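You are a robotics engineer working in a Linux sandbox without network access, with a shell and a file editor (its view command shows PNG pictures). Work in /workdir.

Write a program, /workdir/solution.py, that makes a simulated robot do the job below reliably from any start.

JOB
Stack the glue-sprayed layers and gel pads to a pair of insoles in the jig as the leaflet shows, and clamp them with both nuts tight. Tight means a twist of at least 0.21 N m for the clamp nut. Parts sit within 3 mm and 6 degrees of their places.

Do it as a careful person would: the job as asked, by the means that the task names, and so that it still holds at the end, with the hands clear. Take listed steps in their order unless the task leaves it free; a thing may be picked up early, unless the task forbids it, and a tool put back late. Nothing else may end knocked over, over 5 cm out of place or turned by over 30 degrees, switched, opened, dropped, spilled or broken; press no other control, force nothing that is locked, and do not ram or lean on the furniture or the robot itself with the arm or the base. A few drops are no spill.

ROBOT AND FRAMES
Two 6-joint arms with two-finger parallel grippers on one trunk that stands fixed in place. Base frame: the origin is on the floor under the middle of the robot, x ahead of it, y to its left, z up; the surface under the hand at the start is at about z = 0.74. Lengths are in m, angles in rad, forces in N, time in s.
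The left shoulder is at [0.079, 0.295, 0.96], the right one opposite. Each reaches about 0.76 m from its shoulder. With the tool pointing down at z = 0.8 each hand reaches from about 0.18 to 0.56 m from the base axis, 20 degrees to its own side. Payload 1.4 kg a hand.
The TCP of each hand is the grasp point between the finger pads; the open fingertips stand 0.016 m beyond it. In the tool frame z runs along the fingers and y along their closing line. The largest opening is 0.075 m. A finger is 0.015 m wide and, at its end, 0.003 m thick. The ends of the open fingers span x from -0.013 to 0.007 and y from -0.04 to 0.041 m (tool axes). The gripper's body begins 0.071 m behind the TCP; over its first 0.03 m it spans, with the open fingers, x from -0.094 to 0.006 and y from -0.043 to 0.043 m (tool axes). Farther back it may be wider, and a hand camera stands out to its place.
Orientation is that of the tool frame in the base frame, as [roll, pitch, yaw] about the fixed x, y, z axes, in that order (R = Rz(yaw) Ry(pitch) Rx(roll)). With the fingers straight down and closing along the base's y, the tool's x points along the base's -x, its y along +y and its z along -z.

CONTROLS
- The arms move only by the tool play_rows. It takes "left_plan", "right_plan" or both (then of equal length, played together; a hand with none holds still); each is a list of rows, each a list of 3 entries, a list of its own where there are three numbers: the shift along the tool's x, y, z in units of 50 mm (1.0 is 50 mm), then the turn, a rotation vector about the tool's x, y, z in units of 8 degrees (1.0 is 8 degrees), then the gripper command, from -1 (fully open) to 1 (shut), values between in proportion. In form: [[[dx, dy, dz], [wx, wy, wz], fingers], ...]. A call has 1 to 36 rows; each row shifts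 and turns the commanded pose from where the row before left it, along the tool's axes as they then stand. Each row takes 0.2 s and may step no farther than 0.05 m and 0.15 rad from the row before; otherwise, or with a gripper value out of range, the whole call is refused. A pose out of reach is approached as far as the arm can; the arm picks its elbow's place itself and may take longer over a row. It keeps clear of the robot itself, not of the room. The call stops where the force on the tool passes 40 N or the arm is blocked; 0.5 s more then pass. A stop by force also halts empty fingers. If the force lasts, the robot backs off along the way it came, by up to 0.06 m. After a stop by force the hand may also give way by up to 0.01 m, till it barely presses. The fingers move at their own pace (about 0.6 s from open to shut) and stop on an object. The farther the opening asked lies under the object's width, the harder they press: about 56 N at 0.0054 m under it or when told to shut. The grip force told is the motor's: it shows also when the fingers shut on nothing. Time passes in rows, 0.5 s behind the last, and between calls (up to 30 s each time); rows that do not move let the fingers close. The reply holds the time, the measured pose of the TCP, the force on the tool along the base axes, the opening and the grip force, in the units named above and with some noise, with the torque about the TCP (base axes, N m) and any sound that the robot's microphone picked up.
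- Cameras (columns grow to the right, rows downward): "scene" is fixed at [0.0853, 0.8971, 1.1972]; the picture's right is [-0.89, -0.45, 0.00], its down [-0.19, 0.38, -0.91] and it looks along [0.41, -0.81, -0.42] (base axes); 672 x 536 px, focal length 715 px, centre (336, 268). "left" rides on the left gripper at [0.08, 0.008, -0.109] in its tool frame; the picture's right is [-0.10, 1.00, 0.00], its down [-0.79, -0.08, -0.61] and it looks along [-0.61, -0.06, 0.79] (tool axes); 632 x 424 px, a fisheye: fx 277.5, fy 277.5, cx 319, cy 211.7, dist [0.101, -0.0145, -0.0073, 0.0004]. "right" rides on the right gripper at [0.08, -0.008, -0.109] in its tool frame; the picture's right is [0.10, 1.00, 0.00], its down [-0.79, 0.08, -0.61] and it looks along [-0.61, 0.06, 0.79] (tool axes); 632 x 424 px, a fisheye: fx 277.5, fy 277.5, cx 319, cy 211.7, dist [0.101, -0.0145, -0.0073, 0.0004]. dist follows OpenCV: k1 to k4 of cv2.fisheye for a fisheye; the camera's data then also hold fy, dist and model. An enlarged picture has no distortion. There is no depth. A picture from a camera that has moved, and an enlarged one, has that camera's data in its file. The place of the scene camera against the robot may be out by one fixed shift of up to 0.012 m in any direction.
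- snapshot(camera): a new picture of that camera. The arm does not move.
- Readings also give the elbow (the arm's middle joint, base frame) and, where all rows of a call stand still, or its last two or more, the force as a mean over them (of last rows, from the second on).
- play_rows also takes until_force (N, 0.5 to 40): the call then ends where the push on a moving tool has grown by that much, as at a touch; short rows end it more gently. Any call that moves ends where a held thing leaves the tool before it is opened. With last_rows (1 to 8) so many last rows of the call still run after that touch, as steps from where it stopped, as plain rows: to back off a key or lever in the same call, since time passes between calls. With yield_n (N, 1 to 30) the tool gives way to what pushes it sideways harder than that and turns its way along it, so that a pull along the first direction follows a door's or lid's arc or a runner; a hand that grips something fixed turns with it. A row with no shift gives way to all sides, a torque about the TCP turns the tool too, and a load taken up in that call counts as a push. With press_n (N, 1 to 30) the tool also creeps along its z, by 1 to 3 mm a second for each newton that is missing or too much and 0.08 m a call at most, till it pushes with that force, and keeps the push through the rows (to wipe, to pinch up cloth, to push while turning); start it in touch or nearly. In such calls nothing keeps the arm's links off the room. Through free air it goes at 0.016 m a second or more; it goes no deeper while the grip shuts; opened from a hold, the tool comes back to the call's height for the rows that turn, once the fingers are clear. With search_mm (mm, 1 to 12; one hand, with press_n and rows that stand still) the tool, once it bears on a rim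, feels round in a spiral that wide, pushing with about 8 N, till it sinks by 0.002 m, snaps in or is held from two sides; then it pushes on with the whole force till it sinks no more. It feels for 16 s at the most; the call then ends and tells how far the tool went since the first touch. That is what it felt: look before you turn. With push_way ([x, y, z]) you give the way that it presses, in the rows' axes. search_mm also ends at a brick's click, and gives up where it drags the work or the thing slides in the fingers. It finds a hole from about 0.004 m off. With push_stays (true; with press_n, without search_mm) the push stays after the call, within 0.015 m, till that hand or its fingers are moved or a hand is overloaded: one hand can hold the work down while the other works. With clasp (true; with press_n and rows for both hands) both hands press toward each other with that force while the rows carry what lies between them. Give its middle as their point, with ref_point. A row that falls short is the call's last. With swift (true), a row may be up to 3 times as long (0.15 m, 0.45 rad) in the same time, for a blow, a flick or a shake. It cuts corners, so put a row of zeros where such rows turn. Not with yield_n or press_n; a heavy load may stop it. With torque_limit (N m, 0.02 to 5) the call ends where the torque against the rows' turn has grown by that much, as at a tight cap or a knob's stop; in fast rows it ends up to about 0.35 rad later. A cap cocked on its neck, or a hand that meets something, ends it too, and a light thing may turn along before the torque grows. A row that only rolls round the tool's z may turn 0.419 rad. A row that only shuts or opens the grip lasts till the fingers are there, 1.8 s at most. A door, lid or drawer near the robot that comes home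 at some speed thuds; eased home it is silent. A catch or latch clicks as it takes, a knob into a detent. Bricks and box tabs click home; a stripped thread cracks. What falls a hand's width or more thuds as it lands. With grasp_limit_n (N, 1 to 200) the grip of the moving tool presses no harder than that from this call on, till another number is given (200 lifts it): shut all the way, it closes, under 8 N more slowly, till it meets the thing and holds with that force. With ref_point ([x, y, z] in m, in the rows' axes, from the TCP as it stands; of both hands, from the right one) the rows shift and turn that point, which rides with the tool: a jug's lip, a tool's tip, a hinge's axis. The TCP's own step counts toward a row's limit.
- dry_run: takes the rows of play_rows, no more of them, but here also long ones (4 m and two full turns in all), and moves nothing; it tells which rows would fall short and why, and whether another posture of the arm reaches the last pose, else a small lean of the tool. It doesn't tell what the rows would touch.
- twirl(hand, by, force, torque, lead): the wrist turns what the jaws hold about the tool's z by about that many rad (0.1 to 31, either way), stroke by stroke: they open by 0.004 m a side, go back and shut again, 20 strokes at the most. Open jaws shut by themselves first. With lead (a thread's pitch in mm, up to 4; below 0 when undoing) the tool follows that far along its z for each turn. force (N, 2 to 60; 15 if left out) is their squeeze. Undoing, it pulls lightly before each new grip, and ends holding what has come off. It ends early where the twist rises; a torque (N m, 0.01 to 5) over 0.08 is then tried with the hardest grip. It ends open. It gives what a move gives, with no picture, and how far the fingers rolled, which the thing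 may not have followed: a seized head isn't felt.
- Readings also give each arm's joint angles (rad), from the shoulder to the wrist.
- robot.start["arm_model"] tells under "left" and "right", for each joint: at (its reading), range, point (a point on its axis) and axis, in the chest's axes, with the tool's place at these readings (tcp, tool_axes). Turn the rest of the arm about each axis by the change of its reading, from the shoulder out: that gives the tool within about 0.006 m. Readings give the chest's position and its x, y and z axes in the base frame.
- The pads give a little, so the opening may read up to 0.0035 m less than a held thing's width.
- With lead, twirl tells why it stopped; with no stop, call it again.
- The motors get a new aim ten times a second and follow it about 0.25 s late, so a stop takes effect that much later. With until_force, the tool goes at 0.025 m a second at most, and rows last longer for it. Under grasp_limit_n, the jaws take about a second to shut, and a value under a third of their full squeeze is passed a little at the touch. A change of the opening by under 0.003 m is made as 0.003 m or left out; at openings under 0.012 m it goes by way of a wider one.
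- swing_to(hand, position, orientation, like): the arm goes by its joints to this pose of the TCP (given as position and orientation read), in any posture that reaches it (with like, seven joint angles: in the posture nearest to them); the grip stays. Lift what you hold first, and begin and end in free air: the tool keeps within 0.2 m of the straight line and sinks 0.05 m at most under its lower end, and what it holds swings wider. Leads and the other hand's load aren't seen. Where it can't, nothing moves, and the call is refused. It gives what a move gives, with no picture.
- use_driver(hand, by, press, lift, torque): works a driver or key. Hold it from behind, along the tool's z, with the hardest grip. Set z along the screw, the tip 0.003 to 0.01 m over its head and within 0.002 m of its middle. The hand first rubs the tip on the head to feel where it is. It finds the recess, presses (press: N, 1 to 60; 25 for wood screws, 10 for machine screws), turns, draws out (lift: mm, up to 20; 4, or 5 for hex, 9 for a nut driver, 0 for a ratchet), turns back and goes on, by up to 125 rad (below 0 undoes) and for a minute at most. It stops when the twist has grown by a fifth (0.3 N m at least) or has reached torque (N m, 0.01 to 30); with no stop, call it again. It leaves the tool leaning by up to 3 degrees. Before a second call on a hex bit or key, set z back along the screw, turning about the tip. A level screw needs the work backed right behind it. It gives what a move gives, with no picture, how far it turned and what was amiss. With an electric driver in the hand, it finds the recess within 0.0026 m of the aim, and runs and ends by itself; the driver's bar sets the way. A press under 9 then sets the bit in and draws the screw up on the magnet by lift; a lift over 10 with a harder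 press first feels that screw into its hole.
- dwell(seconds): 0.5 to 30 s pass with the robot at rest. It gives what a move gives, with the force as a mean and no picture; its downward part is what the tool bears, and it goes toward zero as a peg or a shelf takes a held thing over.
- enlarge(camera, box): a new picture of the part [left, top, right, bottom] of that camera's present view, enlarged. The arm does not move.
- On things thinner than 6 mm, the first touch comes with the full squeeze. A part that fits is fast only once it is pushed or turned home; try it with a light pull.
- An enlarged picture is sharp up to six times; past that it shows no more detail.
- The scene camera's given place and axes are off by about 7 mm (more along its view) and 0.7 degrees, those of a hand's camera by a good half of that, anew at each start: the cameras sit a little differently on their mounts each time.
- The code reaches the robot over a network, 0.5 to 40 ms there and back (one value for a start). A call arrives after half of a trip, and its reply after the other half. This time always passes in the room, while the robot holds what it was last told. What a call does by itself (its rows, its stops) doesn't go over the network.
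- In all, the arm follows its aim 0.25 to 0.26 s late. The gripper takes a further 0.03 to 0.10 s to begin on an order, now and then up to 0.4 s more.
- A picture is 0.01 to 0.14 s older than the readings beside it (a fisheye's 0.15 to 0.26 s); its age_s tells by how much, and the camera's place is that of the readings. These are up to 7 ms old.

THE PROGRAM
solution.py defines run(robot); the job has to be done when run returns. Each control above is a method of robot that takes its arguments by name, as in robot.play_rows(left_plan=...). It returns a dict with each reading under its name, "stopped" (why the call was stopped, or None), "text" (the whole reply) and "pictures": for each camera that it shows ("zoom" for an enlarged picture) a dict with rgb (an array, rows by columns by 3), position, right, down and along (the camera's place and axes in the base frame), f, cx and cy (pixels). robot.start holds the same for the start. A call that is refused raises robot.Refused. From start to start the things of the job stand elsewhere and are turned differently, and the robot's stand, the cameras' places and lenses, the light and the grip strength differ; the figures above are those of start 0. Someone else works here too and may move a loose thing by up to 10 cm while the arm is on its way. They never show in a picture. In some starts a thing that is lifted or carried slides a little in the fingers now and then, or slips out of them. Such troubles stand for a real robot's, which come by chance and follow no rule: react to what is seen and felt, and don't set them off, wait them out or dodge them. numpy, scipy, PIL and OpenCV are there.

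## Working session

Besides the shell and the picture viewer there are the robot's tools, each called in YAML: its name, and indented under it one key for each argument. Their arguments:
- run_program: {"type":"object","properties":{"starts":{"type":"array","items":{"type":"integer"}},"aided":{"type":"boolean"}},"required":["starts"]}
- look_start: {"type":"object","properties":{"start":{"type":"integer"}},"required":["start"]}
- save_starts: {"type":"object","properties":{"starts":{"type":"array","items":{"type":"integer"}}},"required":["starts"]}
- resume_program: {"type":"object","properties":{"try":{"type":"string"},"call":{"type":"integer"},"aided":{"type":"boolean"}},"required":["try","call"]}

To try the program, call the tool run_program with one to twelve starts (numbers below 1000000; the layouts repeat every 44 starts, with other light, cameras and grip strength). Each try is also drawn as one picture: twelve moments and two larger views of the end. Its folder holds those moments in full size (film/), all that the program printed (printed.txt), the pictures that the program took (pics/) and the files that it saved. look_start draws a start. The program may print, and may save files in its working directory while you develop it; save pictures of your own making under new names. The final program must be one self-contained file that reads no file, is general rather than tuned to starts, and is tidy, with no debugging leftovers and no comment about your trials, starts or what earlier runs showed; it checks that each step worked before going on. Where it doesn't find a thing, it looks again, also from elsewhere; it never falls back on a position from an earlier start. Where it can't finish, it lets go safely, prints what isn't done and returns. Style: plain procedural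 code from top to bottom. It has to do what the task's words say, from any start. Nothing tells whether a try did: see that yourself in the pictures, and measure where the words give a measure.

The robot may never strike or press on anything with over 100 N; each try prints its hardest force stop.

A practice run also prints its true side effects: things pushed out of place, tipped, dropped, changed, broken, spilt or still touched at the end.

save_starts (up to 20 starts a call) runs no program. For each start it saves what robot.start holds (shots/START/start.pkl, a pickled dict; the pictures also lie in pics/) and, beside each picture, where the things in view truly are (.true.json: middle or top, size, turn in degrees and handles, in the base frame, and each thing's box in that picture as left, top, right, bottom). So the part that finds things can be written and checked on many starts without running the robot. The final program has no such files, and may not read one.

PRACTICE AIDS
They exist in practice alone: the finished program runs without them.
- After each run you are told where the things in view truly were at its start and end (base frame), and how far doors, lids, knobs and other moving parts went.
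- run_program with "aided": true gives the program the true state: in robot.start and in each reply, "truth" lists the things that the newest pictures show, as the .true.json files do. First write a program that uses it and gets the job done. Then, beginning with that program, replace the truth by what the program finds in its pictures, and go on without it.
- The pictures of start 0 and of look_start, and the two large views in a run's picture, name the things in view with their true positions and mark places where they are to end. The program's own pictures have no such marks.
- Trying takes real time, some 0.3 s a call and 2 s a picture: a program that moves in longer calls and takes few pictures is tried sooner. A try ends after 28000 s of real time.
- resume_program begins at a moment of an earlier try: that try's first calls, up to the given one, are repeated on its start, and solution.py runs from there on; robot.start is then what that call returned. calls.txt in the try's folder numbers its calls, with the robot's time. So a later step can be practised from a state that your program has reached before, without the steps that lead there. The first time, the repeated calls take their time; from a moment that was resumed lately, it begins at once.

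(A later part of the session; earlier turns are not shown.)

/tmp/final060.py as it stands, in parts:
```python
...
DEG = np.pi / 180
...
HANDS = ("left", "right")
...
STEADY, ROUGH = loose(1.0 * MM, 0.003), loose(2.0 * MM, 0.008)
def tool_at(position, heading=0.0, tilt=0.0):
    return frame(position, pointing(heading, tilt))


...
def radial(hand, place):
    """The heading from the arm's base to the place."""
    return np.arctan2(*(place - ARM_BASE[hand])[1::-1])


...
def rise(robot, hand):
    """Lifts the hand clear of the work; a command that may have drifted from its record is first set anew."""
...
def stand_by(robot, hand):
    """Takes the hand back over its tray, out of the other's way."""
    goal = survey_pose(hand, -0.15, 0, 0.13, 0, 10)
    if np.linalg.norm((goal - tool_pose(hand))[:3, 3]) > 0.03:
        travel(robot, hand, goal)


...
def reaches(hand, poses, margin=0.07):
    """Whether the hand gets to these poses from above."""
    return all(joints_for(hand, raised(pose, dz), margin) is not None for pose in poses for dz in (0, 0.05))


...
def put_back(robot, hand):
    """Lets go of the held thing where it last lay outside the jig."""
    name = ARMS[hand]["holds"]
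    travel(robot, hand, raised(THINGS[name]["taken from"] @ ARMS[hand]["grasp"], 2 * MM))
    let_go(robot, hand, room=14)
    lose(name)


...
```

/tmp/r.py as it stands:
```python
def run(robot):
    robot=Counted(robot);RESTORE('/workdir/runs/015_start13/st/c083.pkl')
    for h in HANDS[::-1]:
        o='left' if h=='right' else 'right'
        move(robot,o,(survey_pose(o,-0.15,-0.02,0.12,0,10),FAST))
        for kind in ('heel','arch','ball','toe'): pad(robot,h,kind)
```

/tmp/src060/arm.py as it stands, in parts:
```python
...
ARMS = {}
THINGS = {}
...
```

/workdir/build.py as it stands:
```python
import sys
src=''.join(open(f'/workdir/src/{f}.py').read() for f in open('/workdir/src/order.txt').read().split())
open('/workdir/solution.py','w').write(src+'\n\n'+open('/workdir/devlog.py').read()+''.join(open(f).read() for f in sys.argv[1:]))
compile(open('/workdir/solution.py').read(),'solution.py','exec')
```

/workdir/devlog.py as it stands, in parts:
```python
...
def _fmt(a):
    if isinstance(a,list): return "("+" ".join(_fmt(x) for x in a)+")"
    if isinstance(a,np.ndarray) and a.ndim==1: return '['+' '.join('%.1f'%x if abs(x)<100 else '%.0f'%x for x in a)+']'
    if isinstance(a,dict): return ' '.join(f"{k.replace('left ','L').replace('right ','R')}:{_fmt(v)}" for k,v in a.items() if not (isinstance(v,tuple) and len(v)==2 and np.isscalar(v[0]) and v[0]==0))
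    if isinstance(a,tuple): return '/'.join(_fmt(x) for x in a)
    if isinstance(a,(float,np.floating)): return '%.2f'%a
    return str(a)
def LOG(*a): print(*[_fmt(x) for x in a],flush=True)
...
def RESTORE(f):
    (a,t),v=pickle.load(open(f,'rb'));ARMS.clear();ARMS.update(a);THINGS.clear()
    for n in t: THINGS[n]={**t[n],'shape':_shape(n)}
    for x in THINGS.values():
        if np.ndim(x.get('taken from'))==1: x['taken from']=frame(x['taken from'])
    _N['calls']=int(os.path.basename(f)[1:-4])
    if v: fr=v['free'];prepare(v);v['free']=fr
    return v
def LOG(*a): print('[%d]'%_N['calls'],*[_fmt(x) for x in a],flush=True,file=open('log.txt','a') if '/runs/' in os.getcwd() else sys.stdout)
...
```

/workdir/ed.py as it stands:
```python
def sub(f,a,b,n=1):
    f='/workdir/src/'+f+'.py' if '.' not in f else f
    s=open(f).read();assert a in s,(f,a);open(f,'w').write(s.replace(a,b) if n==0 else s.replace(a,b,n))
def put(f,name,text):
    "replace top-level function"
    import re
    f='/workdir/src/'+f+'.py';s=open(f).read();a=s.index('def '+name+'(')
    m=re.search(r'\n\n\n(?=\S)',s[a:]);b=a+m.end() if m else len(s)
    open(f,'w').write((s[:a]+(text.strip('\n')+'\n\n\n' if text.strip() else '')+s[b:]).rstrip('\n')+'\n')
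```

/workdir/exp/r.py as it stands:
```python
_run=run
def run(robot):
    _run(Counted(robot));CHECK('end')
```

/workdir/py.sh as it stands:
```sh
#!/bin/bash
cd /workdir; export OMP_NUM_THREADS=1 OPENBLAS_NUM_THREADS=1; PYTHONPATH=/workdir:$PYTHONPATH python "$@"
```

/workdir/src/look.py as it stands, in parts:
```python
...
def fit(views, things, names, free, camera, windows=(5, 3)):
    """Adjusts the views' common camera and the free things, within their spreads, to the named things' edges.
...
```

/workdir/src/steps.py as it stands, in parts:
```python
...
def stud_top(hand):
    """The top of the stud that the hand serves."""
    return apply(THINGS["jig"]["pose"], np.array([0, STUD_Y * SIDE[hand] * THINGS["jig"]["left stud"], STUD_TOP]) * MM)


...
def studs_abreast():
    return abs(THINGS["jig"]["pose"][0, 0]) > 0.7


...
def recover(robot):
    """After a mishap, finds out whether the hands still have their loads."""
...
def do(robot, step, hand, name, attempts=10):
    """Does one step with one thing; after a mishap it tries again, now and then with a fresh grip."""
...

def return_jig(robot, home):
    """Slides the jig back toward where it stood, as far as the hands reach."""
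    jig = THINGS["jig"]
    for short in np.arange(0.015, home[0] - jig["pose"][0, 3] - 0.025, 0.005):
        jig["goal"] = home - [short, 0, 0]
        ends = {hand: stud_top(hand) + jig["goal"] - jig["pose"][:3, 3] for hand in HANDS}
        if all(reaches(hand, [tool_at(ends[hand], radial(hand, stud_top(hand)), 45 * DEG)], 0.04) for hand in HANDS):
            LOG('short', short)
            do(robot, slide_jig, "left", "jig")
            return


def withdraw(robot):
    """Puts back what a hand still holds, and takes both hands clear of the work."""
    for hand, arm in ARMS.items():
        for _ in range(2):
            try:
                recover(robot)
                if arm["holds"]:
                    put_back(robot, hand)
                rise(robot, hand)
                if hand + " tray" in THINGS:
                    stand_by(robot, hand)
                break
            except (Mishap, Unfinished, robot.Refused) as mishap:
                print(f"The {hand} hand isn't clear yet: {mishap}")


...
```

```bash
cd /workdir; cat > /tmp/e.py <<'EOF'
from ed import *
put('steps','return_jig','''
def return_jig(robot, home):
    """Slides the jig back toward where it stood, as far as both hands reach its nuts."""
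    jig = THINGS["jig"]
    for short in np.arange(0.015, home[0] - jig["pose"][0, 3] - 0.025, 0.005) if studs_abreast() else []:
        jig["goal"] = home - [short, 0, 0]
        ends = {hand: stud_top(hand) + jig["goal"] - jig["pose"][:3, 3] for hand in HANDS}
        if all(reaches(hand, [tool_at(ends[hand], radial(hand, stud_top(hand)), 45 * DEG)], 0.04) for hand in HANDS):
            LOG('short', short)
            do(robot, slide_jig, "left", "jig", attempts=3)
            break
    if np.linalg.norm(home - jig["pose"][:3, 3]) > 0.05:
        print("The jig stays nearer than it stood: the hands can't take it all the way back.")
''')
put('steps','withdraw','''
def withdraw(robot):
    """Puts back what a hand still holds, and takes both hands clear; twice, as one may be in the other's way."""
    for hand in [hand for hand in HANDS if hand in ARMS] * 2:
        try:
            recover(robot)
            if ARMS[hand]["holds"]:
                put_back(robot, hand)
            rise(robot, hand)
            if hand + " tray" in THINGS:
                stand_by(robot, hand)
        except (Mishap, Unfinished, robot.Refused) as mishap:
            print(f"The {hand} hand isn't clear yet: {mishap}")
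''')
sub('steps','for hand in [hand for hand in HANDS if hand in ARMS] * 2:','for hand in list(ARMS) * 2:')
EOF
PYTHONPATH=. python /tmp/e.py; ./py.sh mock.py "[0,-179,-94]" "[(0.56,0.0),(0.47,-0.09),(0.63,-0.1),(0.66,-0.03)]"; cat src/arm.py | sed -n 1,263p
```

```text
0.56 0.0 0 ok [   8. -119.   71.] [  8. -71. 119.] [18.0, 18.0, 0.015, 16.0, 16.0] 
0.47 -0.09 0 ok [   8. -131.   59.] [  0. -80. 110.] [10.0, 0.0] 
0.63 -0.1 0 ok [ 32. -93.  27.] [  4. -83. 107.] [42.0, 26.0, 0.015, 40.0, 24.0] 
0.66 -0.03 0 ok [ 32. -90.  40.] [ 24. -56.  89.] [40.0, 36.0, 0.015, 38.0, 34.0] 
0.56 0.0 -179 ok [   0. -122.   68.] [  0. -68. 122.] [18.0, 18.0, 0.015, 16.0, 16.0] 
0.47 -0.09 -179 ok [   0. -139.   51.] [  0. -75. 115.] [10.0, 0.0, 0.015, 8.0, 0.0] 
0.63 -0.1 -179 FAIL ["the left hand can't reach the left board and its place", "the left board isn't in place"] None None [40.0, 28.0] 
0.66 -0.03 -179 FAIL ["the left hand can't reach the left board and its place", "the left board isn't in place"] None None [40.0, 38.0] 
0.56 0.0 -94 ok [   0. -146.   44.] [ 36. -37. 103.] [6.0, 2.0] 
0.47 -0.09 -94 ok [   0. -159.   31.] [  0. -67. 123.] [0.0, 0.0] 
0.63 -0.1 -94 FAIL ["the left hand can't reach the left toe and its place", "the left toe isn't in place"] None None [30.0, 10.0] 
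0.66 -0.03 -94 FAIL ["the left hand can't reach the left toe and its place", "the left toe isn't in place"] None None [28.0, 20.0] 


# ---------------------------------------------------------------- where the arms truly are

ARMS = {}
THINGS = {}
TIP = np.array([0, 0, 15.1 * MM])
TRAIL = np.array([7.8, 25.0, 11.0, 11.5, 12.0, 11.0]) * 1e-3
DROOP = np.array([0.4, -2.7, -3.6, 0.5, 0.0, -0.6]) * 1e-3
WIND_UP = np.array([0.1, 0.045, 0.01, 0.08, 0.17, 0.1])
BACKLASH = np.array([2.8, 0, 0, 0, 0, 0]) * 1e-3
STIFFNESS = np.array([80, 80, 80, 10, 10, 10.0])
WEIGHT = {"block": 0.9, "bar": 1.1, "nut": 0.6}
WRIST_SAG = 0.012
WRIST_LAG = np.array([0, 0, 0, 0.45, 0.45, 0.45])
# Errors of an arm: joint offsets, its mounting against the table, the camera's mounting on the hand.
ERROR_SPREAD = np.r_[[0.01, 0.015, 0.015, 0.035, 0.035, 0.025], [0.02, 0.02, 0.005, 0.01, 0.02, 0.05],
                     [0.004] * 3, [0.006] * 3]


class Unfinished(Exception):
    """A step that can't be completed."""


class Mishap(Exception):
    """An attempt that went wrong and can be made again."""


def new_arm(hand, reply, view):
    """The record of an arm, from a reading and a picture taken at rest."""
    q = read_joints(reply, hand)
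    return {"joints": q, "command": q, "way": np.zeros(6), "adrift": False, "width": 0.075, "opening": 0.075,
            "errors": np.zeros(18), "rest": np.eye(4), "sightings": [], "fingers": (np.zeros(6), np.zeros((6, 6))),
            "lens": view, "mount": inverse(forward(hand, q)[0]) @ view["pose"], "holds": None}


def sag(q):
    return -WRIST_SAG * np.array([0, 0, 0, np.sin(q[1:4].sum()), np.sin(q[4]), 0])


def link_angles(hand):
    """The read joint angles, corrected for what gives between the motors and the links."""
    q = ARMS[hand]["joints"]
    lag = ARMS[hand]["command"] - q
    return q + sag(q) - WIND_UP * lag - BACKLASH * np.tanh(lag / 0.003)


def arm_stand(hand):
    return displaced(frame(ARM_BASE[hand]), ARMS[hand]["errors"][6:12]) @ frame(-ARM_BASE[hand])


def camera_mount(hand):
    return displaced(ARMS[hand]["mount"], ARMS[hand]["errors"][12:])


def modelled_tool(hand, angles):
    return arm_stand(hand) @ forward(hand, angles + ARMS[hand]["errors"][:6])[0]


def tool_pose(hand):
    return ARMS[hand]["rest"] @ modelled_tool(hand, link_angles(hand))


def joints_for(hand, pose, margin=0.05):
    """The joint readings at which the tool truly stands at the pose, or None."""
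    q = solve_arm(hand, inverse(ARMS[hand]["rest"] @ arm_stand(hand)) @ pose, margin)
    if q is None:
        return None
    q = q - ARMS[hand]["errors"][:6] - sag(q)
    return q if within_limits(q, margin) and not meets_trunk(hand, forward(hand, q)[0], margin / 4) else None


def reached_by(hand, pose):
    q = joints_for(hand, pose, 0.025)
    if q is None:
        raise Mishap(f"the {hand} hand doesn't reach {np.round(pose[:3, 3], 3)}")
    return q


def calibrate(hand):
    """Fits the arm's errors to the camera poses that its pictures have shown."""
    arm = ARMS[hand]
    seen_mount, sureness = arm["fingers"]
    noise = np.array([0.4 * MM] * 3 + [0.0012] * 3)
    for scale in (1000, 30, 5, 3):
        H, g = np.diag(ERROR_SPREAD ** -2), -arm["errors"] / ERROR_SPREAD ** 2
        H[12:, 12:] += sureness
        g[12:] += sureness @ (seen_mount - arm["errors"][12:])
        for angles, seen in arm["sightings"]:
            tool, J = forward(hand, angles + arm["errors"][:6])
            tool = arm_stand(hand) @ tool
            camera = tool @ camera_mount(hand)
            A = np.hstack([lever(camera[:3, 3] - tool[:3, 3]) @ J, lever(camera[:3, 3] - ARM_BASE[hand]),
                           np.kron(np.eye(2), tool[:3, :3])]) / noise[:, None]
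            error = difference(seen, camera) / noise
            weight = 1 / (1 + np.mean(error ** 2) / scale ** 2)
            H += weight * A.T @ A
            g += weight * A.T @ error
        arm["errors"] = arm["errors"] + np.linalg.solve(H, g)
    arm["rest"] = np.eye(4)


# ---------------------------------------------------------------- moving

def kind_of(name):
    return name.split()[-1]


def carried_by(name):
    """The thing and all that rests on it."""
    return [name] + [n for other in THINGS if THINGS[other]["on"] == name for n in carried_by(other)]


def shift_thing(name, motion):
    for each in carried_by(name):
        THINGS[each]["pose"] = motion @ THINGS[each]["pose"]


def note_joints(hand, q):
    arm = ARMS[hand]
    arm["joints"] = q
    if arm["holds"]:
        THINGS[arm["holds"]]["pose"] = tool_pose(hand) @ arm["grip"]


def note_reply(reply):
    for hand in HANDS:
        ARMS[hand]["width"] = reply[hand + "_gripper_width"]
        note_joints(hand, read_joints(reply, hand))
    return reply


def way_length(hand, a, b, parts=1):
    """How far (m) the tool goes between two sets of joint angles; a turn counts as the way of a point 0.33 m out."""
    poses = [forward(hand, q)[0] for q in np.linspace(a, b, parts + 1)]
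    steps = np.array([difference(B, A) for A, B in zip(poses, poses[1:])]).reshape(-1, 2, 3)
    return parts * np.max(np.linalg.norm(steps, axis=2) * [1, 0.333])


def rows_between(hand, a, b, swift=False):
    """Joint commands from a to b in as few rows as are allowed."""
    return list(np.linspace(a, b, 2 + int(way_length(hand, a, b) / (0.144 if swift else 0.048)))[1:])


def eased(hand, a, b, pace):
    """Joint angles from a to b, at most pace (m) apart, slowing down so that the arm doesn't swing past b."""
    length = way_length(hand, a, b, 5)
    for count in range(1, 400):
        k = np.minimum(np.arange(count), 9)
        steps = np.minimum(pace, np.minimum(0.006 * 2.5 ** k, 0.0015 * 2.0 ** k[::-1]))
        if steps.sum() >= length:
            break
    return [a + share * (b - a) for share in np.cumsum(steps)[:-1] / steps.sum()] + [b]


def trail(q):
    """How far friction keeps each joint behind its command; it grows with the weight that the joint bears."""
    reach = 0.264 * np.sin(q[1]) + 0.2 * np.cos(q[1] + q[2] - 0.24) - 0.055 * np.sin(q[1:4].sum())
    return TRAIL + [0, 0.063 * (reach - 0.376), 0, 0.01 * (abs(np.sin(q[1:4].sum())) - 0.26), 0, 0]


def give(hand, q, force):
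    """How far the joints give where the fingertips push with the force (N, base axes)."""
    T, J = forward(hand, q)
    return (lever(T[:3, :3] @ TIP) @ J)[:3].T @ force / STIFFNESS


def at_rest(hand, q):
    """The command that leaves the joints at q, in the middle of their friction."""
    weight = WEIGHT.get(kind_of(ARMS[hand]["holds"] or "nothing"), 0)
    return q + DROOP + give(hand, q, [0, 0, weight])


def lead(hand, path, loads=None, swift=False):
    """Joint commands under which the joints follow the path in spite of their friction and the slow wrist."""
    path = np.array([path[0], *path, path[-1], path[-1]])
    way, commands = np.zeros(6), [ARMS[hand]["command"]]
    for before, q, after, load in zip(path, path[1:], path[2:], loads or 0 * path):
        step = np.where(np.any(q != before), q - before, after - q)
        way = np.where(step == 0, way, np.sign(step))
        aim = at_rest(hand, q) + load + way * trail(q) + WRIST_LAG * (after - before) / 2
        commands += rows_between(hand, commands[-1], aim, swift)
    ARMS[hand]["way"] = way
    return commands[1:]


def plan(hand, stops):
    """Joint commands through the stops, (pose, m per row) each."""
    path = [link_angles(hand)]
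    if any(np.linalg.norm((pose - tool_pose(hand))[:3, 3]) > 0.1 for pose, _ in stops):
        ARMS[hand]["rest"] = np.eye(4)
    for pose, pace in stops:
        goal = reached_by(hand, pose)
        goal = np.where(np.abs(goal - path[-1]) < 0.001, path[-1], goal)
        path += path[-1:] * (len(path) > 1) + eased(hand, path[-1], goal, pace)
    return lead(hand, path)


def play(robot, commands, **options):
    """Plays joint commands for one hand or both."""
    count = max(len(each) for each in commands.values())
    plans = {}
    for hand, each in commands.items():
        poses = [forward(hand, q)[0] for q in [ARMS[hand]["command"], *each] + each[-1:] * (count - len(each))]
        steps = [inverse(A) @ B for A, B in zip(poses, poses[1:])]
        fingers = float(np.clip(1 - ARMS[hand]["opening"] / 0.0375, -1, 1))
        plans[hand] = [[(T[:3, 3] / 0.05).round(9).tolist(), (turn_vector(T[:3, :3]) / (8 * DEG)).round(9).tolist(),
                        fingers] for T in steps]
        ARMS[hand]["command"] = each[-1]
    for first in range(0, count, 36):
        reply = robot.play_rows(**{hand + "_plan": rows[first:first + 36] for hand, rows in plans.items()}, **options)
        note_reply(reply)
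        if reply["stopped"] or "out of reach" in reply["text"]:
            for hand, arm in ARMS.items():
                arm.update(adrift=True, command=arm["joints" if hand in commands else "command"])
            raise Mishap(reply["stopped"] or "the arm fell short of a pose")
    return reply


def move_hands(robot, ways, **options):
    return play(robot, {hand: plan(hand, stops) for hand, stops in ways.items()}, **options)


def move(robot, hand, *stops, **options):
    return move_hands(robot, {hand: stops}, **options)


def nudge(robot, hand, goal, rows=1):
    """A short move that goes on from the present command, and so keeps what that is off by."""
    arm, q = ARMS[hand], link_angles(hand)
    step = reached_by(hand, goal) - q
    way = np.where(np.abs(step) < 0.0012, arm["way"], np.sign(step))
    start = arm["command"] + 0.9 * (way - arm["way"]) * trail(q)
    commands = rows_between(hand, arm["command"], start + step / rows)
    arm["way"] = way
    return play(robot, {hand: commands + [start + step * min(k / rows, 1) for k in range(2, rows + 3)]})


def bearing(hand, steps):
    """Joint commands through the steps, (pose, force in base axes) each, with the fingertips pushing that hard."""
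    path = [link_angles(hand)] + [reached_by(hand, pose) for pose, _ in steps]
    loads = [give(hand, q, force) for q, (_, force) in zip(path[1:], steps)]
    return lead(hand, path, loads[:1] + loads + loads[-1:])


def bear(robot, hand, steps):
    return play(robot, {hand: bearing(hand, steps)})


def set_fingers(robot, hand, opening, **options):
    """Moves the fingers while the arm rests on its friction."""
    ARMS[hand].update(opening=opening, way=np.zeros(6))
    commands = rows_between(hand, ARMS[hand]["command"], at_rest(hand, link_angles(hand)))
    return play(robot, {hand: commands + commands[-1:] * 3}, **options)


def swing(robot, hand, q):
    """Sets the arm's command anew, by its joints."""
    T = forward(hand, q)[0]
    reply = robot.swing_to(hand=hand, position=T[:3, 3].tolist(),
                           orientation=Rotation.from_matrix(T[:3, :3]).as_euler("xyz").tolist())
    ARMS[hand].update(command=q, adrift=False)
    note_reply(reply)
```

```bash
cd /workdir; python build.py exp/r.py; cat > /tmp/t.py <<'EOF'
from dev import *
import glob
fs=sorted(glob.glob('/workdir/runs/058_start39/st/v*.pkl'))[20:24]
for f in fs:
    v=RESTORE(f)
    known=[n for n in THINGS if THINGS[n]['pose'][0,3]>0]
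    print(f[-8:],_fmt(fit([v],THINGS,known,{},ROUGH)[0]) if '_fmt' in dir() else fit([v],THINGS,known,{},ROUGH)[0]['jig'])
EOF
./py.sh /tmp/t.py
```

```text
v053.pkl (746, np.float64(0.903485254691689))
v055.pkl (461, np.float64(0.8872017353579176))
v060.pkl (541, np.float64(0.9131238447319778))
v062.pkl (276, np.float64(0.8768115942028986))
```

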